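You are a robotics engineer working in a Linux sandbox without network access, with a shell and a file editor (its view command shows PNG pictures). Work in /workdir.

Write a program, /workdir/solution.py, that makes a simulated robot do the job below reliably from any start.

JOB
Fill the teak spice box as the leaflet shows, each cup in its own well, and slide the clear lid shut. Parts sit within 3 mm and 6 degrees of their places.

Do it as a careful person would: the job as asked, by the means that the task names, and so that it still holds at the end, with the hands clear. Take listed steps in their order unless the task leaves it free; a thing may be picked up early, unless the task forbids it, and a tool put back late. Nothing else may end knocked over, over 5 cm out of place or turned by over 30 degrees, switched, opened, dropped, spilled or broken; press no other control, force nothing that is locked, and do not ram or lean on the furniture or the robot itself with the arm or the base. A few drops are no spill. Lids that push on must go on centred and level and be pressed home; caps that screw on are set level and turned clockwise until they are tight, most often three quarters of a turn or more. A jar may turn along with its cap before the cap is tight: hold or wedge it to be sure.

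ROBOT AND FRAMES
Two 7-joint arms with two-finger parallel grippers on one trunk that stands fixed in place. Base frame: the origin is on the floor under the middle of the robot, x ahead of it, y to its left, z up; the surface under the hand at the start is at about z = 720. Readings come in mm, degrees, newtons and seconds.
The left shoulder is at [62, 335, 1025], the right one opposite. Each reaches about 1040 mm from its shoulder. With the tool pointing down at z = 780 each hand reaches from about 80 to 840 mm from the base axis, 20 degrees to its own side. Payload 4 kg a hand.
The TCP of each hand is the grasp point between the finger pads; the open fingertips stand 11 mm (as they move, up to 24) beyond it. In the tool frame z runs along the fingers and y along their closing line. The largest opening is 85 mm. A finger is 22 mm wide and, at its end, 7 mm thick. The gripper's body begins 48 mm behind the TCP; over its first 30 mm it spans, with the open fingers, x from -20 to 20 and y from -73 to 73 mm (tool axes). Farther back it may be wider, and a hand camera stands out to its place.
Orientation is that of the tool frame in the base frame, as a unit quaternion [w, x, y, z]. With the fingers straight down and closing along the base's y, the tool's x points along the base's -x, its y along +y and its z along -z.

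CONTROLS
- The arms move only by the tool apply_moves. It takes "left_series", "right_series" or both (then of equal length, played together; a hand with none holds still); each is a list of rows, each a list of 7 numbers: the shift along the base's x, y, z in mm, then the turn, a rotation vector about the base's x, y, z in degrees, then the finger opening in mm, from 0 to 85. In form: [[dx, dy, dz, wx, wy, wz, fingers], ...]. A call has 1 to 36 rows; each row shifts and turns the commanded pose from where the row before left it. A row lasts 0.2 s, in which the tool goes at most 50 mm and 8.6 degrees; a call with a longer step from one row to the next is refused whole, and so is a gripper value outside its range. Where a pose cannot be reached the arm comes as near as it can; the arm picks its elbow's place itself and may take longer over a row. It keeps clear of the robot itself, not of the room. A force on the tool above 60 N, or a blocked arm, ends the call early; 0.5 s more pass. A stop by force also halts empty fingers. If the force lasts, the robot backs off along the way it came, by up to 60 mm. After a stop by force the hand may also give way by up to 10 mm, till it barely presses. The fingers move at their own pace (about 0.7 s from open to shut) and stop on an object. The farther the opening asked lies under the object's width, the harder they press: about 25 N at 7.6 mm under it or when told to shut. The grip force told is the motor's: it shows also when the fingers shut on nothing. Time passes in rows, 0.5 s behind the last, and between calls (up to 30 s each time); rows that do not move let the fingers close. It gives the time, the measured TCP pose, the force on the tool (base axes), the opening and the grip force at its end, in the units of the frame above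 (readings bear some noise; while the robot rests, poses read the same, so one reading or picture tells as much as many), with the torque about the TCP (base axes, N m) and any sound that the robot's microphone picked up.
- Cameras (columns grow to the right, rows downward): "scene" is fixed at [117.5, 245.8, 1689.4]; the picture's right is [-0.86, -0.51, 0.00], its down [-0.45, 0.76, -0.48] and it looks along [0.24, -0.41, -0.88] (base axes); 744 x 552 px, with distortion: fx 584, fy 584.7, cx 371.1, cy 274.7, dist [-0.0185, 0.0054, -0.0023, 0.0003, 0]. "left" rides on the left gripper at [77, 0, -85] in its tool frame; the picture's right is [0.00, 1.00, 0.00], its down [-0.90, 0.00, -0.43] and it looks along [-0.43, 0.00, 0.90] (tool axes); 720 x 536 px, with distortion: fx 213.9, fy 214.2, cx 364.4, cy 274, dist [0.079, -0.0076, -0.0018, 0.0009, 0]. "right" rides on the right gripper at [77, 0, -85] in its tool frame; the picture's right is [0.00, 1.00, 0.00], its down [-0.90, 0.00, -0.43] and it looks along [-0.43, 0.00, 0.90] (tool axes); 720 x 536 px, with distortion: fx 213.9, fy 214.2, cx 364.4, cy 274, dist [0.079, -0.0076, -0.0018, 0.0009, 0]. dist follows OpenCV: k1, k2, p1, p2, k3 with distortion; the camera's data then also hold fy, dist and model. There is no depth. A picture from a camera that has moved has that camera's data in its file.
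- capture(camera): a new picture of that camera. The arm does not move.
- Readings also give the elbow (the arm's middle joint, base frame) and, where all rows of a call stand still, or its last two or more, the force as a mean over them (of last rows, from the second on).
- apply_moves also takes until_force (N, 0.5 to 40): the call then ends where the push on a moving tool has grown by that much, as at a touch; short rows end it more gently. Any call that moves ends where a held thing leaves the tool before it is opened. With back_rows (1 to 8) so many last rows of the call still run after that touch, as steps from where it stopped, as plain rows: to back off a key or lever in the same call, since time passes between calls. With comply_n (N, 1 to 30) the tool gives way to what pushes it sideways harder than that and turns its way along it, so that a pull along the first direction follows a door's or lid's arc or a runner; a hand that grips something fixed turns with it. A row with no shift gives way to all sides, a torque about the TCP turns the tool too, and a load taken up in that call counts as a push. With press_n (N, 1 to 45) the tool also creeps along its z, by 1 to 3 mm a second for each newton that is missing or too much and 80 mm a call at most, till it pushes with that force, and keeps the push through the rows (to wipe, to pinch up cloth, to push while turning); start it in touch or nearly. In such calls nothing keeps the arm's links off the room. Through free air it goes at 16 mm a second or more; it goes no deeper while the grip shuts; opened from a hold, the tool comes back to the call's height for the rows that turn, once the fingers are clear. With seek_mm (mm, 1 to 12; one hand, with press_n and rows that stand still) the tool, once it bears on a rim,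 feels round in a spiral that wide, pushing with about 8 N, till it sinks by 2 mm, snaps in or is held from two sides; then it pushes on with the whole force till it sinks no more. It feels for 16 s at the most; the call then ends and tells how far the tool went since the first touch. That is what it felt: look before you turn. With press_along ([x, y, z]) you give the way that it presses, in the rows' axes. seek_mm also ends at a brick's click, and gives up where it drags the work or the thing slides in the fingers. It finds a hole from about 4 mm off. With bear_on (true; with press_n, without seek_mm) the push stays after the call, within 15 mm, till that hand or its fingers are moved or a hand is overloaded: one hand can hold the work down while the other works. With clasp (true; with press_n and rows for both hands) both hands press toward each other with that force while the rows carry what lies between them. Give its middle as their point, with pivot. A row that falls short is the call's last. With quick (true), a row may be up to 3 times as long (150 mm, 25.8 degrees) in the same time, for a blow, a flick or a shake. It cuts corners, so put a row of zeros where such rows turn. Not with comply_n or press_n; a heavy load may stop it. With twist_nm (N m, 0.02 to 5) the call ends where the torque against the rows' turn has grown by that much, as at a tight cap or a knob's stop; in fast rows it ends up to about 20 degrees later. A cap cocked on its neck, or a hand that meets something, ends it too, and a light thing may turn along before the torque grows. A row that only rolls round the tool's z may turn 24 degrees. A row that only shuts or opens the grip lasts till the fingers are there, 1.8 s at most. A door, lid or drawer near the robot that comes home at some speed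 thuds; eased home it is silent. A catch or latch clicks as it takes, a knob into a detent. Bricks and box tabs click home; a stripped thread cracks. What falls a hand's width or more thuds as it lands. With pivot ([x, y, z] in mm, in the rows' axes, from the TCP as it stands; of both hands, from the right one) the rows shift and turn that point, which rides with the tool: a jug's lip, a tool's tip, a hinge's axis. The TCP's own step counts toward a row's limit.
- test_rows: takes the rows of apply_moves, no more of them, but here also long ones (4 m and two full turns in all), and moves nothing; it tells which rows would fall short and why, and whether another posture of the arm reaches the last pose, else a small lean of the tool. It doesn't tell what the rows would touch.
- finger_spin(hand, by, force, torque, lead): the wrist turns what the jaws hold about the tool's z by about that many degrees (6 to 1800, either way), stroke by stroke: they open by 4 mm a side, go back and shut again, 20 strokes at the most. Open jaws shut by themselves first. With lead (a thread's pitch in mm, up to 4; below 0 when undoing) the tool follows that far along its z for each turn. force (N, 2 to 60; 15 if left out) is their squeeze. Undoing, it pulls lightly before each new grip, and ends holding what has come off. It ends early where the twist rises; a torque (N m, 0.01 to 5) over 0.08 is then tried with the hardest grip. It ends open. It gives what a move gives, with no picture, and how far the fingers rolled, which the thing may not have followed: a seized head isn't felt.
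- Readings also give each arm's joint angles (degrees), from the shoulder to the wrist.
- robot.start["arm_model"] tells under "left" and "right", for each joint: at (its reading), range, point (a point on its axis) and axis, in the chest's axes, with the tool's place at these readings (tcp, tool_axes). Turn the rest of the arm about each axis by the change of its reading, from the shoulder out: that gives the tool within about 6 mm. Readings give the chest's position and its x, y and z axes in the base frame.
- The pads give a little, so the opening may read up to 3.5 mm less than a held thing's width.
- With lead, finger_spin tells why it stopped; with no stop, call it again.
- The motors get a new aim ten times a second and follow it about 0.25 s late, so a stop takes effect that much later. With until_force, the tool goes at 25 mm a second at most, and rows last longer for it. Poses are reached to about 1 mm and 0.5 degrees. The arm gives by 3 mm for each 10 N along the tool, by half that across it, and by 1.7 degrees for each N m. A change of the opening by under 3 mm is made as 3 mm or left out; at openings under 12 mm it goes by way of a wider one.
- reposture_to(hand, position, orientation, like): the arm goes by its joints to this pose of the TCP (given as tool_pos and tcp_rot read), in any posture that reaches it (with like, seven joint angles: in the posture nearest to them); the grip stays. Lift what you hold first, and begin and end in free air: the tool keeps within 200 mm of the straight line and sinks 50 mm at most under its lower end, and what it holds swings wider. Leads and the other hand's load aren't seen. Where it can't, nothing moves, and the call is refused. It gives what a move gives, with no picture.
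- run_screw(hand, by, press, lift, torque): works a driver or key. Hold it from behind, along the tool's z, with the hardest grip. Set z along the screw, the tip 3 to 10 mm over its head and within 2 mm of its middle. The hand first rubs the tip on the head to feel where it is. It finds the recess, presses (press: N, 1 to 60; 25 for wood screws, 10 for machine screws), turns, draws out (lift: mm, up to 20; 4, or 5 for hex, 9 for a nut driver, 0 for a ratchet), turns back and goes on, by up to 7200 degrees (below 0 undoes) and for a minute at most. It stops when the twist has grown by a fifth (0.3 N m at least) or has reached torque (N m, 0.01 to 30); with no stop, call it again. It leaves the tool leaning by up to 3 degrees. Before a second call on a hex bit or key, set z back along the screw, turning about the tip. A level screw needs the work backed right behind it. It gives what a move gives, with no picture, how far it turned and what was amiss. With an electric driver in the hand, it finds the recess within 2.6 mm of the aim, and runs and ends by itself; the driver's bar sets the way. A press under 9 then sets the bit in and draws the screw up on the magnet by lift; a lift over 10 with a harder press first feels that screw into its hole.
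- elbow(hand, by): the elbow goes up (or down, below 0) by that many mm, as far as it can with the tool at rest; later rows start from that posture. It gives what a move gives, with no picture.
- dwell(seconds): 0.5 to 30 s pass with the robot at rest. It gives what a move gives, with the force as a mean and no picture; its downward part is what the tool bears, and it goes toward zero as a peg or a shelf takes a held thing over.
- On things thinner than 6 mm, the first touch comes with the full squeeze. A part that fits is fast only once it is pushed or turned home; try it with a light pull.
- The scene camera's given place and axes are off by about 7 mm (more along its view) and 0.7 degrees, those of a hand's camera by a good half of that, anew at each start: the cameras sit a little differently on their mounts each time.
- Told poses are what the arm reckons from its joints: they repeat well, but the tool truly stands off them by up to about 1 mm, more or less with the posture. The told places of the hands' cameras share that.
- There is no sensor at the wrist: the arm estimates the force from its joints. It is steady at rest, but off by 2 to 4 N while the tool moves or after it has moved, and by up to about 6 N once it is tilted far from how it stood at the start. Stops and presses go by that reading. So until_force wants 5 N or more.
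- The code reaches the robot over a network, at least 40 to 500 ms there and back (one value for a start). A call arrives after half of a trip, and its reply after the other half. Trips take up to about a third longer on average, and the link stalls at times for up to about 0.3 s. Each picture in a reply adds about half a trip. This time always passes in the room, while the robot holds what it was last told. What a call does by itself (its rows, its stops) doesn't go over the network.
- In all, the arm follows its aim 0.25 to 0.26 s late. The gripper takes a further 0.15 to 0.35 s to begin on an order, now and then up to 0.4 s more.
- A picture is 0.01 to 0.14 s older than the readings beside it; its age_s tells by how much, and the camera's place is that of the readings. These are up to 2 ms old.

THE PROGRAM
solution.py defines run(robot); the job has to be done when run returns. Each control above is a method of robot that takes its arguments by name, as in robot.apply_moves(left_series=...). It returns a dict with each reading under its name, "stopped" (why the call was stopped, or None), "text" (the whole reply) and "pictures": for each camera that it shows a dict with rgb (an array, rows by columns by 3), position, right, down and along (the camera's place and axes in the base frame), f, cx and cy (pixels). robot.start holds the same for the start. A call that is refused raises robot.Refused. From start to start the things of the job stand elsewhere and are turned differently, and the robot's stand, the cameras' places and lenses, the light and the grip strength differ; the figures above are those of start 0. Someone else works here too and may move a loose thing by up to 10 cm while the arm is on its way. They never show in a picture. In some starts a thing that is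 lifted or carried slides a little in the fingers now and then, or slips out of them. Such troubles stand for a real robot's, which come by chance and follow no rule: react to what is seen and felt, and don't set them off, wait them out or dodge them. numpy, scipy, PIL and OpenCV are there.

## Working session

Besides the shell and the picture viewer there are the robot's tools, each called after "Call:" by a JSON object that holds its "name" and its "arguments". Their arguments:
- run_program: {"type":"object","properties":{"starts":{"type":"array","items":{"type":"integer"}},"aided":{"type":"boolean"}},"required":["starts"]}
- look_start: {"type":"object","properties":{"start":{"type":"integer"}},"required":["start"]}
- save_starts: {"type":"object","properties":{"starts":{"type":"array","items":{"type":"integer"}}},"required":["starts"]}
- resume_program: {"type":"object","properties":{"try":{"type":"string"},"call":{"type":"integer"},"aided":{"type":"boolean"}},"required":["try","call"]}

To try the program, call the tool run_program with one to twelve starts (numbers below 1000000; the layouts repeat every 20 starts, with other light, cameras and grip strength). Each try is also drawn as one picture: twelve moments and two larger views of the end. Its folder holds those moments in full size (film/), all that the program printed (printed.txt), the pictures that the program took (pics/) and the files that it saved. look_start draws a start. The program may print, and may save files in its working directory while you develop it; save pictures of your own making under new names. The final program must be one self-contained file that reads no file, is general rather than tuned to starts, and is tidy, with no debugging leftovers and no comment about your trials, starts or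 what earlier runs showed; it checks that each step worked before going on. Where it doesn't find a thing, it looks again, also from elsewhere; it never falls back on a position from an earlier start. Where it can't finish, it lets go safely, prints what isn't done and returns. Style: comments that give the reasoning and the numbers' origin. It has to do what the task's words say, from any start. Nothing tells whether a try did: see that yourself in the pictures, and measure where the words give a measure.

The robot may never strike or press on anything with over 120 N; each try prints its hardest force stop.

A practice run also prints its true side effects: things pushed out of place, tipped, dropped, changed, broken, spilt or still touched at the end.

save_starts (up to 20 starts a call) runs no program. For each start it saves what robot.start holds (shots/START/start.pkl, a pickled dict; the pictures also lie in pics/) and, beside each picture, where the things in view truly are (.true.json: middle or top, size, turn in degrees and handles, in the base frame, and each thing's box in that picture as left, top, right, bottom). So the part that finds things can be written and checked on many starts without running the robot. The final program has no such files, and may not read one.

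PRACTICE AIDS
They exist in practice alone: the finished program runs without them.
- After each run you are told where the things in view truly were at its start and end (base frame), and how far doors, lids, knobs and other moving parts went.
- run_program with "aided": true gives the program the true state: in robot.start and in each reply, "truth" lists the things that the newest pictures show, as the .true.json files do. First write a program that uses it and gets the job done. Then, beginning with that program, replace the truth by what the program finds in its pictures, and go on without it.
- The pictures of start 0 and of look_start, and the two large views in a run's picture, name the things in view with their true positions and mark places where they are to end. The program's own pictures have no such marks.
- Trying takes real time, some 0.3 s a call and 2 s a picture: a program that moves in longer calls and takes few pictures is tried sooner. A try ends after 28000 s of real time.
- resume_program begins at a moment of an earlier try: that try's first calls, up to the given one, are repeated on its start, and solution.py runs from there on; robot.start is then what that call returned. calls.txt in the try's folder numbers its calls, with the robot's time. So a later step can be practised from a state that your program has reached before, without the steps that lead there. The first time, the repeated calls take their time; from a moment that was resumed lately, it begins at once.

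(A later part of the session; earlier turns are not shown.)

Call:
{"name": "run_program", "arguments": {"starts": [40,46,52,58], "aided": true}}

```text
start 40: the program ran to its end; ended at 228 s after 104 calls; force stops 0; side effects: none; picture: runs/010_start40/film.png
truly, at the start (base frame, mm): teak spice box middle [398.0, -269.0, 759.0], turned -96.0 degrees; turmeric cup middle [265.0, -192.0, 738.0], turned -154.0 degrees; mustard cup middle [364.0, 64.0, 747.0], turned 5.0 degrees; chilli cup middle [425.0, 2.0, 747.0], turned -96.0 degrees; urad cup middle [580.0, -120.0, 738.0], turned 60.0 degrees; fennel cup middle [289.0, 91.0, 738.0], turned -129.0 degrees; lentil cup middle [270.0, -32.0, 738.0], turned -105.0 degrees; cumin cup middle [496.0, -5.0, 747.0], turned -96.0 degrees; coriander cup middle [456.0, 94.0, 747.0], turned -149.0 degrees; clear sliding lid middle [405.0, -573.0, 749.0], turned 27.0 degrees; spice box board middle [394.0, -304.0, 728.0], turned -96.0 degrees; spice box leaflet middle [729.0, -337.0, 853.0], turned -104.0 degrees
truly, at the end (base frame, mm): teak spice box middle [398.0, -269.0, 759.0], turned -96.0 degrees; turmeric cup middle [434.0, -176.0, 761.0], turned -162.0 degrees; mustard cup middle [364.0, 64.0, 747.0], turned 5.0 degrees; chilli cup middle [425.0, 2.0, 747.0], turned -96.0 degrees; urad cup middle [580.0, -120.0, 738.0], turned 60.0 degrees; fennel cup middle [289.0, 91.0, 738.0], turned -129.0 degrees; lentil cup middle [270.0, -32.0, 738.0], turned -105.0 degrees; cumin cup middle [496.0, -5.0, 747.0], turned -96.0 degrees; coriander cup middle [456.0, 94.0, 747.0], turned -149.0 degrees; clear sliding lid middle [405.0, -573.0, 749.0], turned 27.0 degrees; spice box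 board middle [394.0, -304.0, 728.0], turned -96.0 degrees; spice box leaflet middle [729.0, -337.0, 853.0], turned -104.0 degrees
Setback: the cup does not go into its well. Looking again.
Setback: the left hand did not arrive: stopped in row 4 (left hand): the held thing left the tool; the commanded pose is now the measured one. Looking again.
Setback: no hand can get at the turmeric. Looking again.
Setback: no hand can get at the turmeric. Looking again.
Not done. Cups not in their wells: turmeric, mustard, chilli, urad, fennel, lentil, cumin, coriander.

start 46: the program ran to its end; ended at 521 s after 316 calls; force stops 0; side effects: none; picture: runs/010_start46/film.png
truly, at the start (base frame, mm): teak spice box middle [391.0, -200.0, 759.0], turned -93.0 degrees; turmeric cup middle [302.0, 14.0, 747.0], turned -21.0 degrees; mustard cup middle [471.0, 180.0, 745.0], turned 167.0 degrees; chilli cup middle [403.0, 72.0, 747.0], turned -93.0 degrees; urad cup middle [528.0, -304.0, 738.0], turned -1.0 degrees; fennel cup middle [300.0, 89.0, 747.0], turned -33.0 degrees; lentil cup middle [221.0, -123.0, 738.0], turned -166.0 degrees; cumin cup middle [470.0, 92.0, 747.0], turned 59.0 degrees; coriander cup middle [392.0, 135.0, 747.0], turned -169.0 degrees; clear sliding lid middle [326.0, -488.0, 746.0], turned -9.0 degrees; spice box board middle [389.0, -235.0, 728.0], turned -93.0 degrees; spice box leaflet middle [746.0, -221.0, 853.0], turned -91.0 degrees
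truly, at the end (base frame, mm): teak spice box middle [391.0, -200.0, 759.0], turned -93.0 degrees; turmeric cup middle [428.0, -105.0, 755.0], turned -55.0 degrees; mustard cup middle [425.0, -169.0, 755.0], turned 135.0 degrees; chilli cup middle [422.0, -234.0, 755.0], turned -95.0 degrees; urad cup middle [419.0, -296.0, 755.0], turned 27.0 degrees; fennel cup middle [364.0, -102.0, 755.0], turned -56.0 degrees; lentil cup middle [221.0, -123.0, 738.0], turned -166.0 degrees; cumin cup middle [470.0, 92.0, 747.0], turned 59.0 degrees; coriander cup middle [392.0, 135.0, 747.0], turned -169.0 degrees; clear sliding lid middle [326.0, -488.0, 746.0], turned -9.0 degrees; spice box board middle [389.0, -235.0, 728.0], turned -93.0 degrees
Setback: the cup does not go into its well. Looking again.
Setback: the cup does not go into its well. Looking again.
Setback: the lentil is not to be seen. Looking again.
Setback: no hand can get at the urad. Looking again.
Not done. Cups not in their wells: urad, lentil, cumin, coriander.

start 52: the program ran to its end; ended at 437 s after 250 calls; force stops 0; side effects: none; picture: runs/010_start52/film.png
truly, at the start (base frame, mm): teak spice box middle [456.0, -228.0, 759.0], turned 17.0 degrees; turmeric cup middle [360.0, -3.0, 747.0], turned -174.0 degrees; mustard cup middle [568.0, 178.0, 747.0], turned 33.0 degrees; chilli cup middle [477.0, 198.0, 743.0], turned 67.0 degrees; urad cup middle [503.0, -70.0, 747.0], turned -4.0 degrees; fennel cup middle [334.0, 186.0, 743.0], turned -13.0 degrees; lentil cup middle [467.0, -4.0, 747.0], turned 76.0 degrees; cumin cup middle [527.0, 109.0, 747.0], turned 169.0 degrees; coriander cup middle [377.0, 88.0, 747.0], turned 38.0 degrees; clear sliding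 lid middle [538.0, -542.0, 746.0], turned -106.0 degrees; spice box board middle [455.0, -225.0, 728.0], turned -91.0 degrees; spice box leaflet middle [799.0, -156.0, 853.0], turned -82.0 degrees
truly, at the end (base frame, mm): teak spice box middle [456.0, -229.0, 759.0], turned 17.0 degrees; turmeric cup middle [356.0, -227.0, 755.0], turned -171.0 degrees; mustard cup middle [369.0, 280.0, 738.0], turned 3.0 degrees; chilli cup middle [477.0, 198.0, 743.0], turned 67.0 degrees; urad cup middle [503.0, -70.0, 747.0], turned -4.0 degrees; fennel cup middle [334.0, 186.0, 743.0], turned -13.0 degrees; lentil cup middle [467.0, -5.0, 747.0], turned 76.0 degrees; cumin cup middle [527.0, 109.0, 747.0], turned 169.0 degrees; coriander cup middle [377.0, 88.0, 747.0], turned 38.0 degrees; clear sliding lid middle [538.0, -542.0, 746.0], turned -106.0 degrees; spice box board middle [455.0, -226.0, 728.0], turned -91.0 degrees
Setback: the cup does not go into its well. Looking again.
Setback: the cup does not go into its well. Looking again.
Setback: the cup does not go into its well. Looking again.
Setback: the mustard is not to be seen. Looking again.
Not done. Cups not in their wells: mustard, chilli, urad, fennel, lentil, cumin, coriander.

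start 58: the program ran to its end; ended at 425 s after 203 calls; force stops 0; side effects: none; picture: runs/010_start58/film.png
truly, at the start (base frame, mm): teak spice box middle [470.0, -95.0, 759.0], turned 178.0 degrees; turmeric cup middle [379.0, 65.0, 747.0], turned -116.0 degrees; mustard cup middle [551.0, 296.0, 745.0], turned -171.0 degrees; chilli cup middle [392.0, 258.0, 747.0], turned -155.0 degrees; urad cup middle [604.0, 63.0, 743.0], turned 2.0 degrees; fennel cup middle [327.0, 144.0, 738.0], turned 125.0 degrees; lentil cup middle [475.0, 99.0, 747.0], turned -83.0 degrees; cumin cup middle [532.0, 223.0, 747.0], turned 75.0 degrees; coriander cup middle [456.0, 248.0, 747.0], turned -83.0 degrees; clear sliding lid middle [600.0, -360.0, 747.0], turned -15.0 degrees; spice box board middle [503.0, -131.0, 728.0], turned -83.0 degrees
truly, at the end (base frame, mm): teak spice box middle [470.0, -95.0, 759.0], turned 178.0 degrees; turmeric cup middle [566.0, -130.0, 755.0], turned -133.0 degrees; mustard cup middle [501.0, -128.0, 755.0], turned 129.0 degrees; chilli cup middle [290.0, 259.0, 738.0], turned -15.0 degrees; urad cup middle [604.0, 63.0, 743.0], turned 2.0 degrees; fennel cup middle [327.0, 144.0, 738.0], turned 125.0 degrees; lentil cup middle [475.0, 99.0, 747.0], turned -83.0 degrees; cumin cup middle [532.0, 223.0, 747.0], turned 75.0 degrees; coriander cup middle [456.0, 248.0, 747.0], turned -83.0 degrees; clear sliding lid middle [601.0, -360.0, 747.0], turned -15.0 degrees; small teal t-shirt middle [617.0, -884.0, 755.0], its own corners (two of the hem, then the upper outer ends) [[542.0, -889.0, 722.0], [607.0, -877.0, 721.0], [681.0, -965.0, 721.0], [550.0, -806.0, 721.0]], the middle of its top edge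 [709.0, -893.0, 722.0], 21% lying open
Setback: the left hand did not arrive: stopped in row 13 (left hand): the held thing left the tool; the commanded pose is now the measured one. Looking again.
Setback: the left hand did not arrive: stopped in row 4 (left hand): the held thing left the tool; the commanded pose is now the measured one. Looking again.
Setback: the cup does not go into its well. Looking again.
Setback: no hand can get at the turmeric. Looking again.
Not done. Cups not in their wells: turmeric, chilli, urad, fennel, lentil, cumin, coriander.
```

```bash
cd /workdir; ls dev runs; wc -l dev/p*.py; cat dev/p1_core.py dev/p2_vision.py
```

```text
dev:
c1.py
calls.py
crop.py
m1.py
m2.py
m3.py
mk.sh
off.py
p1_core.py
p2_vision.py
p3_scene.py
p4_hand.py
p5_plan.py
p6_job.py
rec.py
t1.py
t10.py
t11.py
t12.py
t13.py
t14.py
t15.py
t16.py
t17.py
t2.py
t3.py
t4.py
t5.py
t6.py
t7.py
t8.py
t9.py
view.py
vis0.py
x1.py
x2.py
x3.py
x4.py
x5.py
xlib.py

runs:
002_start0
003_start11
004_start0
005_start11
006_start11
007_start23
007_start26
007_start29
007_start32
007_start36
007_start38
008_start43
008_start46
008_start52
008_start58
009_start0
010_start40
010_start46
010_start52
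010_start58
  238 dev/p1_core.py
  285 dev/p2_vision.py
  253 dev/p3_scene.py
  143 dev/p4_hand.py
  126 dev/p5_plan.py
  386 dev/p6_job.py
 1431 total
"""Fill the teak spice box as the leaflet shows and slide its clear lid shut.

The hand cameras find everything by fitting edge models to their pictures. Each cup is looked
at, picked up, measured again in the fingers and set into its well, in the leaflet's order.
Where the lid has no room to run in, the box is turned for it and turned back afterwards.

Units are mm, degrees and newtons. A pose is a 4 x 4 matrix, in the base frame unless it is
said to be in another. The sizes of the things were measured in close-up pictures.
"""
import itertools
from collections import namedtuple

import cv2
import numpy as np
from numpy.linalg import inv, norm
from scipy.ndimage import maximum_filter
from scipy.optimize import least_squares
from scipy.spatial.transform import Rotation

# ---------------------------------------------------------------------------- the things

TABLE_Z = 720.0

# The board: origin in the middle of its top; the two sticks for the lid lie on its +x half.
BOARD_X, BOARD_Y, BOARD_Z = 410.0, 110.0, TABLE_Z + 8.6
STICKS_X = (191.0, 353.0)

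# The leaflet, an A3 sheet on a stand: origin in the middle of its foot, +y toward its back.
LEAFLET_X, LEAFLET_HIGH, LEAFLET_LEAN = 210.0, 297.0, 27.0

# The box: origin in the middle of its underside, +x toward the end where the lid runs in.
BOX_X, BOX_Y, BOX_TOP, WALL = 141.0, 77.0, 60.0, 10.0
FLOOR_Z, TRAY_Z, WELL_R = 8.0, 20.0, 22.7
SHELF_Z = 48.0    # the lid slides at this height, between two fences ...
FENCE_Y = 72.0
LIP_END = 111.0   # ... and from here on under two lips, 6 mm above the shelf.

# The leaflet shows the lid's end at the right. Its steps 2 to 5 fill the back row from left to
# right and then the front row; this is their order, with each well's place in the box.
WELLS = {"turmeric": (-96, 32), "mustard": (-32, 32), "chilli": (32, 32), "urad": (96, 32),
         "fennel": (-96, -32), "lentil": (-32, -32), "cumin": (32, -32), "coriander": (96, -32)}

# A cup: origin in the middle of its rim, +z out of its mouth.
CUP_R, CUP_HIGH = 22.0, 36.0

# Each spice against the white board, in logarithms: brightness, red over green, green over blue.
COLOURS = {"turmeric": (-0.22, 0.15, 0.59), "mustard": (-0.91, 0.05, -0.05),
           "chilli": (-0.60, 0.73, 0.05), "urad": (0.05, 0.00, 0.00),
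           "fennel": (-0.32, -0.12, 0.39), "lentil": (-0.27, 0.36, 0.30),
           "cumin": (-0.62, 0.21, 0.15), "coriander": (-0.11, 0.07, 0.17)}

# The lid: origin in the middle of its underside, x along its length. The knob is in its middle.
LID_X, LID_Y, LID_THICK = 135.5, 71.0, 4.0
KNOB_X, KNOB_Y, KNOB_TOP = 9.0, 16.0, 24.0
LID_SHUT = LID_X - (BOX_X - WALL)  # the lid's x in the box when it meets the far wall


class Setback(Exception):
    """A step did not work; the caller looks again and tries anew."""


# ---------------------------------------------------------------------------- poses

UP = np.array([0.0, 0.0, 1.0])


def shift(x=0.0, y=0.0, z=0.0):
    pose = np.eye(4)
    pose[:3, 3] = x, y, z
    return pose


def turn(x=0.0, y=0.0, z=0.0):
    """The pose that turns by this rotation vector."""
    pose = np.eye(4)
    pose[:3, :3] = cv2.Rodrigues(np.radians([x, y, z]))[0]
    return pose


POINTING_DOWN = turn(y=180)


def place(pose, points):
    return np.asarray(points, float) @ pose[:3, :3].T + pose[:3, 3]


def nudged(pose, by):
    """The pose shifted by by[:3] and turned by by[3:], both in its own axes."""
    return pose @ shift(*by[:3]) @ turn(*by[3:])


def turn_between(a, b):
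    return Rotation.from_matrix(b[:3, :3] @ a[:3, :3].T).as_rotvec(degrees=True)


def apart(a, b):
    return norm(a[:3, 3] - b[:3, 3])


def angle(u, v):
    return np.degrees(np.arctan2(norm(np.cross(u, v)), np.dot(u, v)))


def wrapped(degrees, period=360.0):
    return (degrees + period / 2) % period - period / 2


def heading(vector):
    return np.degrees(np.arctan2(vector[1], vector[0]))


def yaw_of(pose):
    return heading(pose[:3, 0])


def lean_to(axis):
    """The shortest rotation vector that takes the vertical to this axis."""
    about = np.radians(heading(axis) + 90)
    return angle(UP, axis) * np.array([np.cos(about), np.sin(about), 0.0])


def tool_pose(position, yaw, pitch=0.0):
    """Fingers down, the camera looking toward yaw, the fingers swung that way by pitch."""
    return shift(*position) @ turn(z=yaw) @ turn(y=-pitch) @ POINTING_DOWN


# ---------------------------------------------------------------------------- the gripper's shape

def fingertip(opening):
    """How far the tips stand beyond the TCP: they swing on 57 mm links, from 11 mm when open."""
    return np.sqrt(57.15 ** 2 - (opening / 2 - 4.9) ** 2) - 32.2


def prism(outline, half_x):
    """Points about 6 mm apart round a (y, z) outline, at both faces and halfway between."""
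    corners = np.array(outline, float)
    rim = np.vstack([np.linspace(a, b, int(norm(b - a) / 6) + 1, endpoint=False)
                     for a, b in zip(corners, np.roll(corners, -1, 0))])
    return np.vstack([np.insert(rim, 0, x, axis=1) for x in (-half_x, 0, half_x)])


def gripper_parts(opening):
    """The convex parts of the gripper, each as points in the tool frame."""
    y, z = opening / 2, fingertip(opening)
    finger = [
        prism([(y, z), (y + 7, z), (y + 7, z - 38), (y, z - 38)], 11),                  # pad
        prism([(y + 7, z - 6), (y + 14, z - 7), (y + 14, z - 42), (y + 7, z - 42)], 7.5),  # its back
        prism([(y + 2, z - 39), (y + 15, z - 39), (y + 33, z - 46), (y + 30, z - 56),
               (y + 2, z - 52)], 13.5),                                                 # knuckle
        prism([(y + 34, z - 48), (73, -92), (56, -92), (y + 20, z - 52)], 13.5),        # outer link
        prism([(y + 1, z - 42), (y + 8, z - 38), (y + 15, z - 46), (20, -82), (5, -76)], 19.5)]
    palm = prism([(-20, -46), (20, -46), (38, -70), (38, -140), (-38, -140), (-38, -70)], 20)
    return finger + [part * [1, -1, 1] for part in finger] + [palm]


# ---------------------------------------------------------------------------- pictures

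class View:
    """A picture from a hand's camera, with where the camera and the tool stood."""

    def __init__(self, picture, hand):
        self.hand, self.tool, self.opening = hand, hand.pose, hand.opening
        self.rgb = picture["rgb"]
        self.focal = np.array([picture["f"], picture.get("fy", picture["f"])])
        self.middle = np.array([picture["cx"], picture["cy"]])
        self.dist = np.array(picture.get("dist", np.zeros(5)), float)
        self.told = shift(*picture["position"])
        axes = np.column_stack([picture[name] for name in ("right", "down", "along")])
        self.told[:3, :3] = Rotation.from_matrix(axes).as_matrix()
        # In the logarithm an edge is as strong in shade as in light; the 25 keeps the grain
        # of the darkest parts from counting as edges.
        self.tone = cv2.GaussianBlur(np.log(self.rgb.astype(np.float32) + 25), (0, 0), 0.7)
        self.remount()

    def remount(self):
        """Take over the hand's camera calibration and mask what the gripper hides."""
        self.camera = nudged(self.told, self.hand.mount_error)
        hidden = np.zeros(self.rgb.shape[:2], np.uint8)
        for part in gripper_parts(self.opening):
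            pixels = self.project(place(self.tool, part)).astype(np.int32)
            cv2.fillConvexPoly(hidden, cv2.convexHull(pixels), 1)
        hidden[[0, -1]] = hidden[:, [0, -1]] = 1
        self.clear = 1 - cv2.dilate(hidden, np.ones((7, 7), np.uint8))
        self.blurred_edges = {}

    def edges(self, blur):
        """Cos and sin of twice each edge's normal; the stronger the edge, the nearer 1 in size."""
        if blur not in self.blurred_edges:
            if blur:
                field = cv2.GaussianBlur(self.edges(0), (0, 0), blur) * blur ** 0.5
            else:
                field = edge_directions(self.tone, 0.05) * self.clear[..., None]
            self.blurred_edges[blur] = field
        return self.blurred_edges[blur]

    @property
    def eye(self):
        return self.camera[:3, 3]

    def project(self, points, camera=None):
        local = place(inv(self.camera if camera is None else camera), points)
        depth = np.maximum(local[..., 2], 1.0)
        x, y = local[..., 0] / depth, local[..., 1] / depth
        k1, k2, p1, p2, k3 = self.dist
        r2 = np.minimum(x * x + y * y, 6.0)  # past the picture's corners the polynomial folds back
        gain = 1 + r2 * (k1 + r2 * (k2 + r2 * k3))
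        bent = np.stack([x * gain + 2 * p1 * x * y + p2 * (r2 + 2 * x * x),
                         y * gain + 2 * p2 * x * y + p1 * (r2 + 2 * y * y)], -1)
        return np.clip(bent * self.focal + self.middle, -3000, 3000)

    def across(self, points, tangents):
        """The pixels of these edge points and the edges' normals in the picture."""
        pixels = self.project(points)
        along = self.project(points + 0.5 * tangents) - pixels
        along /= norm(along, axis=-1, keepdims=True) + 1e-9
        return pixels, along[..., ::-1] * [1, -1]

    def shows(self, pixels):
        return sample(self.clear, pixels, cv2.INTER_NEAREST) > 0


def edge_directions(tone, half):
    """Cos and sin of twice the gradient's direction, weighted 0.5 where its size is half."""
    gx, gy = (cv2.Scharr(tone, -1, *order, scale=1 / 32) for order in ((1, 0), (0, 1)))
    xx, yy, xy = (np.einsum("ijk,ijk->ij", a, b) for a, b in ((gx, gx), (gy, gy), (gx, gy)))
    size = np.sqrt(xx + yy) + 1e-6
    return np.dstack([xx - yy, 2 * xy]) / (size * (size + half))[..., None]


def sample(image, pixels, how=cv2.INTER_LINEAR):
    """The image's values at an array of pixels of any shape."""
    flat = pixels.reshape(-1, 2).astype(np.float32)
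    rows = np.resize(flat, (len(flat) // 1024 + 1, 1024, 2))  # remap wants a map of modest sides
    values = cv2.remap(image, rows, None, how, borderMode=cv2.BORDER_REPLICATE)
    channels = image.shape[2:]
    return values.reshape(-1, *channels)[:len(flat)].reshape(pixels.shape[:-1] + channels)


# ---------------------------------------------------------------------------- edge models
# A model is an array with a row for each edge point: its place, the edge's direction, and the
# direction toward the darker side (zero where glare or the background may turn that round).

def line(start, end, spacing=8.0, dark=(0, 0, 0)):
    start, end = np.array(start, float), np.array(end, float)
    count = max(int(norm(end - start) / spacing), 2)
    share = (np.arange(count)[:, None] + 0.5) / count
    along = (end - start) / norm(end - start)
    return np.hstack([start + share * (end - start), np.tile([*along, *dark], (count, 1))])


def circle(x, y, z, radius, count):
    at = np.arange(count) * 2 * np.pi / count
    out = np.column_stack([np.cos(at), np.sin(at), 0 * at])
    return np.hstack([[x, y, z] + radius * out, np.cross(UP, out), 0 * out])


def rectangle(x, y, z, spacing=8.0, dark_outward=0):
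    return np.vstack([edge for s in (-1, 1) for edge in (
        line((-x, s * y, z), (x, s * y, z), spacing, (0, s * dark_outward, 0)),
        line((s * x, -y, z), (s * x, y, z), spacing, (s * dark_outward, 0, 0)))])


def across_box(x, z, spacing=8.0):
    return line((x, WALL - BOX_Y, z), (x, BOX_Y - WALL, z), spacing)


# What tells the ends of the box apart, and the rest of what shows even with the lid on.
BOX_ENDS = np.vstack([across_box(-BOX_X, BOX_TOP, 4), across_box(WALL - BOX_X, BOX_TOP),
                      across_box(BOX_X, SHELF_Z, 4), across_box(BOX_X - WALL, SHELF_Z)])
BOX_SIDES = np.vstack([line((-BOX_X, y, BOX_TOP), (BOX_X, y, BOX_TOP), 6) for y in (-BOX_Y, BOX_Y)])
BOX_BLOCKS = np.array([  # low and high corners of the tray and the four walls
    [(-BOX_X, -BOX_Y, 0), (BOX_X, BOX_Y, TRAY_Z)],
    [(-BOX_X, -BOX_Y, 0), (WALL - BOX_X, BOX_Y, BOX_TOP)],
    [(BOX_X - WALL, -BOX_Y, 0), (BOX_X, BOX_Y, SHELF_Z)],
    [(-BOX_X, -BOX_Y, 0), (BOX_X, WALL - BOX_Y, BOX_TOP)],
    [(-BOX_X, BOX_Y - WALL, 0), (BOX_X, BOX_Y, BOX_TOP)]])

BOARD_EDGES = rectangle(BOARD_X - 5, BOARD_Y - 5, 0, 12, 1)  # the white face, in a wooden border

# Of the clear lid only the knob shows, and a brown frame, 4 mm wide, that is printed on it.
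LID_FRAME = rectangle(131.5, 64, 4.5)
KNOB_EDGES = rectangle(KNOB_X, KNOB_Y, KNOB_TOP, 4)
LID_EDGES = np.vstack([rectangle(133.5, 66, 4.5, 9, -1), rectangle(129.5, 62, 4.5, 9, 1),
                       KNOB_EDGES])

LEAFLET_FACE = turn(x=-LEAFLET_LEAN)
LEAFLET_FOOT = line((-LEAFLET_X, 0, 0), (LEAFLET_X, 0, 0))
LEAFLET_EDGES = np.vstack([LEAFLET_FOOT] + [
    line((x, 0, 0), place(LEAFLET_FACE, (x, 0, LEAFLET_HIGH))) for x in (-LEAFLET_X, LEAFLET_X)])

RIM_R = CUP_R - 1  # from afar, the two edges of a cup's thin rim blur into one at this radius
CUP_RIM = circle(0, 0, 0, RIM_R, 48)


def box_edges(filled):
    """The box with cups in these wells and nothing in the others."""
    rings = [circle(x, y, FLOOR_Z + CUP_HIGH, RIM_R, 16) if name in filled
             else circle(x, y, TRAY_Z, WELL_R, 24) for name, (x, y) in WELLS.items()]
    return np.vstack([*rings, rectangle(BOX_X - WALL, BOX_Y - WALL, TRAY_Z), BOX_SIDES, BOX_ENDS])


def box_blocks(rims):
    """What hides the box's edges: its own parts, and cups with their rims at these places."""
    return [*BOX_BLOCKS, *(np.add(rim, [(-CUP_R, -CUP_R, -CUP_HIGH), (CUP_R, CUP_R, 0)])
                           for rim in rims)]


def facing(edges, eye):
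    return (edges[:, :2] * (eye[:2] - edges[:, :2])).sum(1) > 0


def cup_body(eye, spacing):
    """The outline of a cup's wall and of its foot, which is rounded by 4 mm, from this place."""
    foot = circle(0, 0, 2.4 - CUP_HIGH, CUP_R - 0.4, int(120 / spacing))
    parts = [foot[facing(foot, eye) | (eye[2] < -CUP_HIGH)]]
    if norm(eye[:2]) > 1.5 * CUP_R:
        for side in (-1, 1):
            at = np.radians(heading(eye)) + side * np.arccos(CUP_R / norm(eye[:2]))
            x, y = (CUP_R - 0.2) * np.cos(at), (CUP_R - 0.2) * np.sin(at)
            parts.append(line((x, y, -5), (x, y, 3 - CUP_HIGH), spacing * norm(eye) / norm(eye[:2])))
    return np.vstack(parts)


def cup_edges(eye):
    return np.vstack([CUP_RIM[facing(CUP_RIM, eye) | (eye[2] > 0)], cup_body(eye, 5)])


def held_cup_edges(eye):
    """This close the rim has a width: its near half shows its inner edge, the rest its outer."""
    inner, outer = circle(0, 0, 0, CUP_R - 1.3, 32), circle(0, 0, 0, CUP_R, 32)
    return np.vstack([inner[facing(inner, eye)], outer[~facing(inner, eye)], cup_body(eye, 2)])


def pad_edges(opening):
    """The outline of the two finger pads as their own camera sees it, in the tool frame.

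    The corners of a pad's tip are rounded by 6 mm; the third edge lies on the nearer of them.
    """
    y, z = opening / 2 + 0.3, fingertip(opening)
    return np.vstack([edge for s in (-1, 1) for edge in (
        line((-11, s * y, z - 28), (-11, s * y, z - 6), 2, (0, s, 0)),
        line((-5, s * y, z), (5, s * y, z), 1, (0, s, 0)),
        line((10, s * (y + 1), z - 2.7), (10, s * (y + 6), z - 2.7), 0.6, (0, 0, -1)))])


# ---------------------------------------------------------------------------- finding and fitting

def edge_field(views, xs, ys, z):
    """Edges as seen on the level z, as cos and sin of twice their direction.

    Each view's edges count for 1 at the most. Only what really lies at that height falls on
    the same place in all the views and adds up.
    """
    grid = np.stack([*np.meshgrid(xs, ys), np.full((len(ys), len(xs)), z)], -1)
    field, count = 0, 0.5
    for view in views:
        pixels = view.project(grid)
        steep = norm(grid[..., :2] - view.eye[:2], axis=-1) < 1.8 * (view.eye[2] - z)
        seen = cv2.erode((view.shows(pixels) & steep).astype(np.uint8), np.ones((3, 3), np.uint8))
        field = field - edge_directions(sample(view.tone, pixels), 0.06) * seen[..., None]
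        count = count + seen[..., None]
    return cv2.split(cv2.GaussianBlur((field / count).astype(np.float32), (0, 0), 0.7))


def sweep(views, model, z, area, cell, yaws=(0,), count=1):
    """The best few poses of a level model, tried all over the area (x from, to, y from, to)."""
    pad = int(norm(model[:, :2], axis=1).max() / cell) + 2
    xs, ys = (np.arange(low - pad * cell, high + pad * cell, cell)
              for low, high in (area[:2], area[2:]))
    layers = [(model[model[:, 2] == level], edge_field(views, xs, ys, z + level))
              for level in np.unique(model[:, 2])]
    best, best_yaw = np.full((2, len(ys), len(xs)), -1.0)
    for yaw in yaws:
        score = 0
        for edges, field in layers:
            ix, iy, _ = (np.rint(place(turn(z=yaw), edges[:, :3]) / cell).astype(int) + pad).T
            twice = 2 * (np.arctan2(edges[:, 4], edges[:, 3]) + np.radians(yaw))
            for part, weights in zip(field, (np.cos(twice), np.sin(twice))):
                kernel = np.zeros((2 * pad + 1, 2 * pad + 1), np.float32)
                np.add.at(kernel, (iy, ix), weights / len(model))
                score = score + cv2.filter2D(part, -1, kernel, borderType=cv2.BORDER_CONSTANT)
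        best_yaw[score > best] = yaw
        best = np.maximum(best, score)
    peaks = np.argwhere((best == maximum_filter(best, int(30 / cell)))[pad:-pad, pad:-pad]) + pad
    peaks = sorted(map(tuple, peaks), key=lambda peak: -best[peak])[:count]
    return [shift(xs[ix], ys[iy], z) @ turn(z=best_yaw[iy, ix]) for iy, ix in peaks]


def edges_seen(model, pose, view):
    """A round thing's outline depends on the eye, so its model is a function of that."""
    return model(place(inv(pose), view.eye)) if callable(model) else model


def agreement(views, model, poses, blur=1.0):
    """For each of these poses, the mean strength of the edges that run along the model's."""
    total, count = 0, 1e-6
    for view in views:
        edges = edges_seen(model, poses[0], view)
        turned = np.swapaxes(poses[:, :3, :3], 1, 2)
        pixels, normals = view.across(edges[:, :3] @ turned + poses[:, None, :3, 3],
                                      edges[:, 3:6] @ turned)
        field, (nx, ny) = sample(view.edges(blur), pixels), np.moveaxis(normals, -1, 0)
        total = total + (field[..., 0] * (nx * nx - ny * ny) + field[..., 1] * 2 * nx * ny).sum(1)
        count += 0.1 * len(edges) + 0.9 * view.shows(pixels[0]).sum()
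    return total / count


def search(views, model, pose, spread, blurs=(3, 3, 2, 2, 1, 1, 1), tries=200):
    """Cross-entropy search round the pose, from blurred edges to sharp; gives pose and score."""
    chance = np.random.default_rng(0)
    mean, scatter = np.zeros(6), np.diag(np.square(spread, dtype=float))
    for blur in blurs:
        steps = np.vstack([mean, chance.multivariate_normal(mean, scatter, tries)])
        poses = np.tile(np.eye(4), (len(steps), 1, 1))
        poses[:, :3, :3] = Rotation.from_rotvec(steps[:, 3:], degrees=True).as_matrix()
        poses[:, :3, 3] = steps[:, :3]
        best = steps[np.argsort(-agreement(views, model, pose @ poses, blur))[:tries // 10]]
        mean, scatter = best.mean(0), 0.8 * np.cov(best.T) + 0.2 * scatter
    pose = nudged(pose, mean)
    return pose, agreement(views, model, pose[None])[0]


def best_of(views, model, guesses, spread):
    """The pose and score of the guess that ends best when each is followed up."""
    return max((search(views, model, guess, spread) for guess in guesses), key=lambda end: end[1])


def behind_blocks(points, eye, blocks):
    """Which points a block hides from the eye; all in one frame."""
    toward = eye - points + 1e-9
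    hidden = np.zeros(len(points), bool)
    for low, high in blocks:
        a, b = (low + 0.5 - points) / toward, (high - 0.5 - points) / toward
        hidden |= np.maximum(np.minimum(a, b).max(1), 0) < np.maximum(a, b).min(1)
    return hidden


class Match:
    """Where a view shows the edges of a model, sought within some pixels of where they should be."""

    def __init__(self, view, model, pose, reach, blocks=()):
        model = edges_seen(model, pose, view)
        points = place(pose, model[:, :3])
        pixels, normals = view.across(points, model[:, 3:6] @ pose[:3, :3].T)
        darker = view.project(points + 0.5 * model[:, 6:] @ pose[:3, :3].T) - pixels
        sense = -np.sign((darker * normals).sum(1))[:, None]
        offsets = np.arange(-reach - 1, reach + 1.1, 0.5)
        profile = sample(view.tone, pixels[:, None] + offsets[:, None] * normals[:, None],
                         cv2.INTER_CUBIC)
        rise, offsets = profile[:, 2:] - profile[:, :-2], offsets[2:-2]
        strength = np.where(sense == 0, norm(rise, axis=2), sense * rise.sum(2) / np.sqrt(3))
        before, here, after = strength[:, :-2], strength[:, 1:-1], strength[:, 2:]
        # The strongest peak wins, with a bias toward the near ones; 0.03 is above the grain.
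        merit = ((here > before) & (here >= after) & (here > 0.03)) * here
        pick = np.arange(len(model)), (merit * np.exp(-(offsets / reach) ** 2)).argmax(1)
        bend = np.minimum(before[pick] - 2 * here[pick] + after[pick], -1e-6)
        offset = offsets[pick[1]] + np.clip(0.5 * (before[pick] - after[pick]) / bend, -1, 1) * 0.5
        in_sight = np.ones(len(model), bool)
        if blocks is not None:  # None is for the gripper itself, which nothing hides
            eye = place(inv(pose), view.eye)
            in_sight = view.shows(pixels) & ~behind_blocks(model[:, :3], eye, blocks)
        keep = in_sight & (merit[pick] > 0)
        self.view, self.points, self.normals = view, model[keep, :3], normals[keep]
        self.pixels = (pixels + offset[:, None] * normals)[keep]
        self.in_sight, self.close = in_sight.sum(), (keep & (abs(offset) < 0.8)).sum()

    def misfit(self, pose, camera=None):
        pixels = self.view.project(place(pose, self.points), camera)
        return ((pixels - self.pixels) * self.normals).sum(1)


def support(views, model, pose, blocks=()):
    """The share of the model's edges in sight that the views show in their places."""
    matches = [Match(view, model, pose, 3, blocks) for view in views]
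    return sum(m.close for m in matches) / (sum(m.in_sight for m in matches) + 10)


def solve(misfits, spread):
    """Robust least squares from zero; spread is how far each unknown is expected to go."""
    def residuals(x):
        off = np.concatenate(misfits(x * spread)) / 0.6  # Cauchy's loss: a pixel off counts little
        return np.concatenate([np.sign(off) * np.sqrt(np.log1p(off * off)), x])

    spread = np.array(spread, float)
    return least_squares(residuals, np.zeros(len(spread)), max_nfev=30).x * spread


LEVEL = (10, 10, 1, 0, 0, 5)  # the spread of a thing that stands flat on a known surface


def fit(views, model, pose, spread=LEVEL, blocks=(), reaches=(6, 4, 3, 2, 2)):
    """Pull the model's pose onto the edges in the views."""
    for reach in reaches:
        matches = [Match(view, model, pose, reach, blocks) for view in views]
        pose = nudged(pose, solve(lambda x: [m.misfit(nudged(pose, x)) for m in matches], spread))
    return pose


def calibrate(hand, views, box=None):
    """Find how the hand's camera really sits; gives the box's pose, fitted along with it.

    The finger pads alone fix the camera's place, which is off by up to 15 mm (30 pixels).
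    The box, level and seen from several sides, then fixes its axes.
    """
    rough = box is None
    spread = [4, 4, 8] + [0.05 if rough else 1] * 3 + [10, 10, 3, 0, 0, 5]
    for reach in (32, 24, 12, 6, 3) if rough else (6, 4, 3, 2, 2):
        fingers = [Match(v, pad_edges(v.opening), v.tool, reach, None) for v in views]
        walls = [] if rough else [Match(v, box_edges(()), box, reach, BOX_BLOCKS) for v in views]

        def misfits(x):
            error = hand.mount_error + x[:6]
            return ([m.misfit(m.view.tool, nudged(m.view.told, error)) for m in fingers]
                    + [m.misfit(nudged(box, x[6:]), nudged(m.view.told, error)) for m in walls])

        change = solve(misfits, spread)
        hand.mount_error = hand.mount_error + change[:6]
        box = None if rough else nudged(box, change[6:])
        for view in views:
            view.remount()
    return box
```

```bash
cd /workdir; cat dev/p3_scene.py
```

```text
# ---------------------------------------------------------------------------- room to move

def block(pose, low, high, is_round=False):
    """A solid between two corners in the pose's frame: a cuboid, or the upright drum in it."""
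    low, high = np.array(low, float), np.array(high, float)
    return inv(pose @ shift(*(low + high) / 2)), (high - low)[is_round:] / 2, is_round


def drum(pose, radius, low, high):
    return block(pose, (-radius, -radius, low), (radius, radius, high), True)


def gap(points, solids):
    """The least distance from the points to the solids; below 0 inside one."""
    least = np.inf
    for into, half, is_round in solids:
        x, y, z = abs(into[:3, :3] @ points.T + into[:3, 3:])
        over = np.array([np.hypot(x, y), z] if is_round else [x, y, z]) - half[:, None]
        least = min(least, (norm(np.maximum(over, 0), axis=0) + np.minimum(over.max(0), 0)).min())
    return least


def swept(points, poses):
    return np.vstack([place(pose, points) for pose in poses])


def hand_points(opening):
    """The gripper, its camera, the wrist and the housing on it, as points in the tool frame."""
    camera = prism([(-23, -72), (23, -72), (23, -118), (-23, -118)], 27) + [82, 0, 0]
    housing = prism([(-52, -140), (52, -140), (52, -190), (-52, -190)], 25)[::2] + [65, 0, 0]
    wrist = [circle(0, 0, z, 48, 16)[:, :3] for z in range(-100, -360, -40)]
    return np.vstack([*gripper_parts(opening), camera, housing, *wrist])


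CUP_POINTS = np.vstack([circle(0, 0, z, CUP_R, 20) for z in (0, -CUP_HIGH / 2, -CUP_HIGH)])[:, :3]
LID_POINTS = np.vstack([rectangle(LID_X * k, LID_Y * k, 0) for k in (1, 0.7, 0.35)])[:, :3]
BOX_POINTS = np.vstack([rectangle(BOX_X, BOX_Y, z) for z in range(4, 61, 8)])[:, :3]

# The robot's own deck and the columns that its arms and its mast stand on.
ROBOT_SOLIDS = [block(shift(), (-200, -450, 0), (160, 450, 745)),
                *(drum(shift(x, y), 60, 0, 1200) for x, y in ((62, 335), (62, -335), (-60, 0)))]


# ---------------------------------------------------------------------------- what is where

WORK_AREA = (170, 740, -760, 460)  # the part of the table that the arms reach
SEEN = 0.36  # a thing's edges agree with its model by 0.45 to 0.7, chance ones by under 0.3


class Scene:
    """Where the things were last seen."""

    def __init__(self):
        self.board = self.leaflet = self.box = self.lid = None
        self.cups = {}    # the loose cups
        self.filled = []  # the wells that hold their cups

    def well(self, name):
        """The pose of a cup that stands on the floor of its well."""
        return self.box @ shift(*WELLS[name], FLOOR_Z + CUP_HIGH)

    def off_board(self, position):
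        """How far beyond the board's edge a place is."""
        return max(abs(place(inv(self.board), position))[:2] - [BOARD_X, BOARD_Y])

    def ground(self, position):
        return TABLE_Z if self.off_board(position) > 0 else BOARD_Z

    def solids(self, *without):
        parts = {
            "robot": ROBOT_SOLIDS,
            "ground": [block(shift(), (160, -1500, 0), (1500, 1500, TABLE_Z)),
                       block(self.board, (-BOARD_X, -BOARD_Y, -50), (BOARD_X, BOARD_Y, 0))],
            "sticks": [block(self.board, (x - 4, -58, 0), (x + 4, 58, 8)) for x in STICKS_X],
            "leaflet": [block(self.leaflet @ LEAFLET_FACE, (-LEAFLET_X - 5, -5, -200),
                              (LEAFLET_X + 5, 200, LEAFLET_HIGH + 5))],
            "box": [block(self.box, *corners) for corners in BOX_BLOCKS]}
        if self.lid is not None:
            parts["lid"] = [block(self.lid, (-LID_X, -LID_Y, 0), (LID_X, LID_Y, LID_THICK)),
                            block(self.lid, (-KNOB_X, -KNOB_Y, 0), (KNOB_X, KNOB_Y, KNOB_TOP))]
        for name, cup in [*self.cups.items(), *((name, self.well(name)) for name in self.filled)]:
            parts[name] = [drum(cup, CUP_R, -CUP_HIGH, 0)]
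        return [solid for name in parts if name not in without for solid in parts[name]]

    def find_box(self, views):
        model = box_edges(self.filled)
        guesses = sweep(views, model, BOARD_Z, WORK_AREA, 4, np.arange(0, 360, 2.5))
        box, score = best_of(views, model, guesses, (3, 3, 0, 0, 0, 1.5))
        if score < SEEN - 0.1:  # the walls hide a good part of the inner edges
            raise Setback("the box is not to be seen")
        self.box = max((box, box @ turn(z=180)),
                       key=lambda pose: agreement(views, BOX_ENDS, pose[None])[0])

    def refit_box(self, views, held_cup=None):
        """Measure the box again where it stood; a setback if it has gone from there."""
        rims = [(*WELLS[name], FLOOR_Z + CUP_HIGH) for name in self.filled]
        if held_cup is not None:
            rims.append((inv(self.box) @ held_cup)[:3, 3])
        model, blocks = box_edges(self.filled), box_blocks(rims)
        before = shift(*self.box[:2, 3], BOARD_Z) @ turn(z=yaw_of(self.box))
        guesses = before, search(views, model, before, (4, 4, 0, 0, 0, 1.5))[0]
        fits = [fit(views, model, guess, (5, 5, 0.3, 0, 0, 2), blocks) for guess in guesses]
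        shares = [support(views, model, box, blocks) for box in fits]
        LOG('box support', shares, (inv(before) @ fits[np.argmax(shares)])[:3, 3], yaw_of(inv(before) @ fits[np.argmax(shares)]))
        if max(shares) < 0.5:
            raise Setback("the box is not where it was")
        self.box = fits[np.argmax(shares)]

    def find_board(self, views):
        # It lies across the table, with its sticks at the right, where the lid is.
        guesses = sweep(views, BOARD_EDGES, BOARD_Z, WORK_AREA, 5, np.arange(-135, -45, 1.0), 3)
        board, score = best_of(views, BOARD_EDGES, guesses, (6, 3, 0, 0, 0, 0.5))
        LOG('board', score)
        if score < SEEN / 2:  # the box and the cups hide a good part of its border
            raise Setback("the board is not to be seen")
        self.board = fit(views, BOARD_EDGES, board, (5, 5, 0, 0, 0, 1))

    def find_leaflet(self, views):
        # It stands behind the work and faces the robot.
        guesses = sweep(views, LEAFLET_FOOT, TABLE_Z, (520, 900, -600, 300), 4,
                        np.arange(-135, -45, 1.5), 10)
        leaflet, score = best_of(views, LEAFLET_EDGES, guesses, (30, 3, 0, 0, 0, 1))
        LOG('leaflet', score)
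        if score > SEEN + 0.05:  # the board's far edge passes for its foot with up to 0.39
            self.leaflet = leaflet
        elif self.leaflet is None:
            raise Setback("the leaflet is not to be seen")

    def find_lid(self, views):
        """It lies on the sticks, often with one end down on the table, or else on the box."""
        guesses = [guess for z in (BOARD_Z + 5, BOARD_Z + SHELF_Z + 5) for guess in
                   sweep(views, LID_FRAME, z, WORK_AREA, 4, np.arange(0, 180, 2.5), 6)]
        # The box's own edges look much like the lid's frame, so the knob has to show as well.
        ends = [search(views, LID_EDGES, guess, (5, 5, 5, 3, 3, 2)) for guess in guesses]
        scores = [min(score, agreement(views, KNOB_EDGES, lid[None])[0] + 0.1) for lid, score in ends]
        LOG('lid', sorted(scores)[::-1][:4], ends[np.argmax(scores)][0][:3, 3])
        self.lid = ends[np.argmax(scores)][0] if max(scores) > SEEN - 0.05 else None

    def refit_lid(self, views, guess, spread=(3, 3, 3, 2, 2, 1)):
        lid, score = search(views, LID_EDGES, guess, spread)
        lid = fit(views, LID_EDGES, lid, spread)
        LOG('lid refit', score, support(views, LID_EDGES, lid), (inv(guess) @ lid)[:3, 3], turn_between(guess, lid))
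        if support(views, LID_EDGES, lid) < 0.45:
            raise Setback("the lid is not where it should be")
        return lid

    def lid_travel(self):
        """How far the lid has yet to go in its groove; None if it is not in there."""
        lid = inv(self.box) @ self.lid
        x, y, z = lid[:3, 3]
        in_line = abs(y) < 4 and abs(z - SHELF_Z) < 5 and abs(wrapped(yaw_of(lid), 180)) < 4
        return x - LID_SHUT if in_line and -5 < x < LIP_END + LID_X else None

    def lid_is_shut(self):
        travel = None if self.lid is None else self.lid_travel()
        return travel is not None and travel < 2

    def white(self, view):
        """The tone of the board's face in this view: the lighter half of what shows there."""
        spots = np.mgrid[-395:400:10, -95:100:10, 0:1].reshape(3, -1).T
        pixels = view.project(place(self.board, spots))
        eye, spots = place(inv(self.box), view.eye), place(inv(self.box) @ self.board, spots)
        tones = sample(view.tone, pixels)
        tones = tones[view.shows(pixels) & ~behind_blocks(spots + 3 * UP, eye, BOX_BLOCKS)]
        if len(tones) < 40:
            return None
        return np.median(tones[tones[:, 2] >= np.median(tones[:, 2])], axis=0)

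    def spice_in(self, views, cup):
        """The spice whose colour is nearest to what is in the cup, and how far off that is.

        Light and shade move a colour by about 1 on this scale; two spices differ by 3 or more.
        """
        spice = place(cup, np.vstack([circle(0, 0, -2.5, r, 16)[:, :3] for r in (5, 10, 14)]))
        tones = []
        for view in views:
            pixels, white = view.project(spice), self.white(view)
            steep = angle(cup[:3, 2], view.eye - cup[:3, 3]) < 65
            if steep and white is not None and view.shows(pixels).all():
                tones.append(np.median(sample(view.tone, pixels), axis=0) - white)
        if not tones:
            return None, np.inf
        red, green, blue = np.median(tones, axis=0)
        known = np.array(list(COLOURS.values()))
        scale = np.array([0.15, 0.04, 0.04]) + 0.15 * abs(known)
        off = norm(([(red + green + blue) / 3, red - green, green - blue] - known) / scale, axis=1)
        return list(COLOURS)[off.argmin()], off.min()

    def views_onto(self, views, position):
        """The views that look steeply enough onto a place to tell what is there."""
        local = place(inv(self.box), [position])
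        return [view for view in views
                if angle(UP, view.eye - position) < 55 and view.shows(view.project(position))
                and not behind_blocks(local, place(inv(self.box), view.eye), BOX_BLOCKS[1:])[0]]

    def could_be_cup(self, cup):
        """Wells and the leaflet's printed cups have round edges too, but no room for a body."""
        floor = block(self.box, (-BOX_X, -BOX_Y, -50), (BOX_X, BOX_Y, FLOOR_Z))
        solids = [floor, *self.solids("box", "lid", *WELLS)]
        return gap(place(cup, CUP_POINTS), solids) > -9

    def in_well(self, name, cup):
        """A cup that has not gone in stands 12 mm higher, or leans on the well's edge."""
        x, y, z = (inv(self.well(name)) @ cup)[:3, 3]
        return np.hypot(x, y) < 3 and abs(z) < 4 and angle(UP, cup[:3, 2]) < 8

    def shows_filled(self, views, name):
        """Whether a rim shows where that of the seated cup belongs."""
        cup, score = search(views, CUP_RIM, self.well(name), (2, 2, 0, 0, 0, 0))
        LOG('seated?', name, score, (inv(self.well(name)) @ cup)[:2, 3])
        return score > SEEN - 0.05 and self.in_well(name, cup)

    def refit_cup(self, views, cup):
        """Pictures tell a cup's place well, but its height and lean only to 5 mm and 10 degrees.

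        So it is taken to rest on the table or the board wherever that fits. It then stands
        level, unless it has its foot on the board's edge, which tips it by 11 to 28 degrees.
        """
        lean, spread = angle(UP, cup[:3, 2]), (2, 2, 1.5, 3, 3, 0)
        if lean < (7 if 5 < self.off_board(cup[:3, 3]) < 35 else 14):
            for z in np.array([TABLE_Z, BOARD_Z]) + CUP_HIGH:
                if abs(cup[2, 3] - z) < 6 and abs(self.ground(cup[:3, 3]) + CUP_HIGH - z) < (
                        10 if abs(self.off_board(cup[:3, 3])) < 4 else 1):
                    level = turn(*-lean_to(cup[:3, 2])) @ cup
                    level[:3, 3] = *cup[:2, 3], z
                    cup, spread = level, (2, 2, 0, 0, 0, 0)
        else:
            points = place(cup, CUP_POINTS)
            lowest = points[points[:, 2].argmin()]
            if abs(self.ground(lowest) - lowest[2]) < 6:
                cup, spread = shift(z=self.ground(lowest) - lowest[2]) @ cup, (2, 2, 0.3, 2, 2, 0)
        return search(views, cup_edges, cup, spread)[0]

    def find_cups(self, views):
        """Rims at the heights of the table, the board, the wells and the tray, told by colour."""
        levels = np.array([TABLE_Z, BOARD_Z, BOARD_Z + FLOOR_Z, BOARD_Z + TRAY_Z]) + CUP_HIGH
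        found = {}
        for z in levels:
            for guess in sweep(views, CUP_RIM, z, WORK_AREA, 2, count=28):
                near = self.views_onto(views, guess[:3, 3])
                if len(near) < 2:
                    continue
                cup, score = search(near, cup_edges, guess, (4, 4, 4, 12, 12, 0))
                if score < SEEN or not self.could_be_cup(cup):
                    continue
                name, off = self.spice_in(near, cup)
                if off < 3 and score - off / 20 > found.get(name, (0,))[0]:
                    found[name] = score - off / 20, cup
        LOG('cups', {n: (round(float(s), 2), place(c, [0, 0, -18]).round().tolist(), round(angle(UP, c[:3, 2]))) for n, (s, c) in found.items()})
        self.filled = [name for name, (_, cup) in found.items() if self.in_well(name, cup)]
        self.cups = {name: cup for name, (_, cup) in found.items() if name not in self.filled}
```

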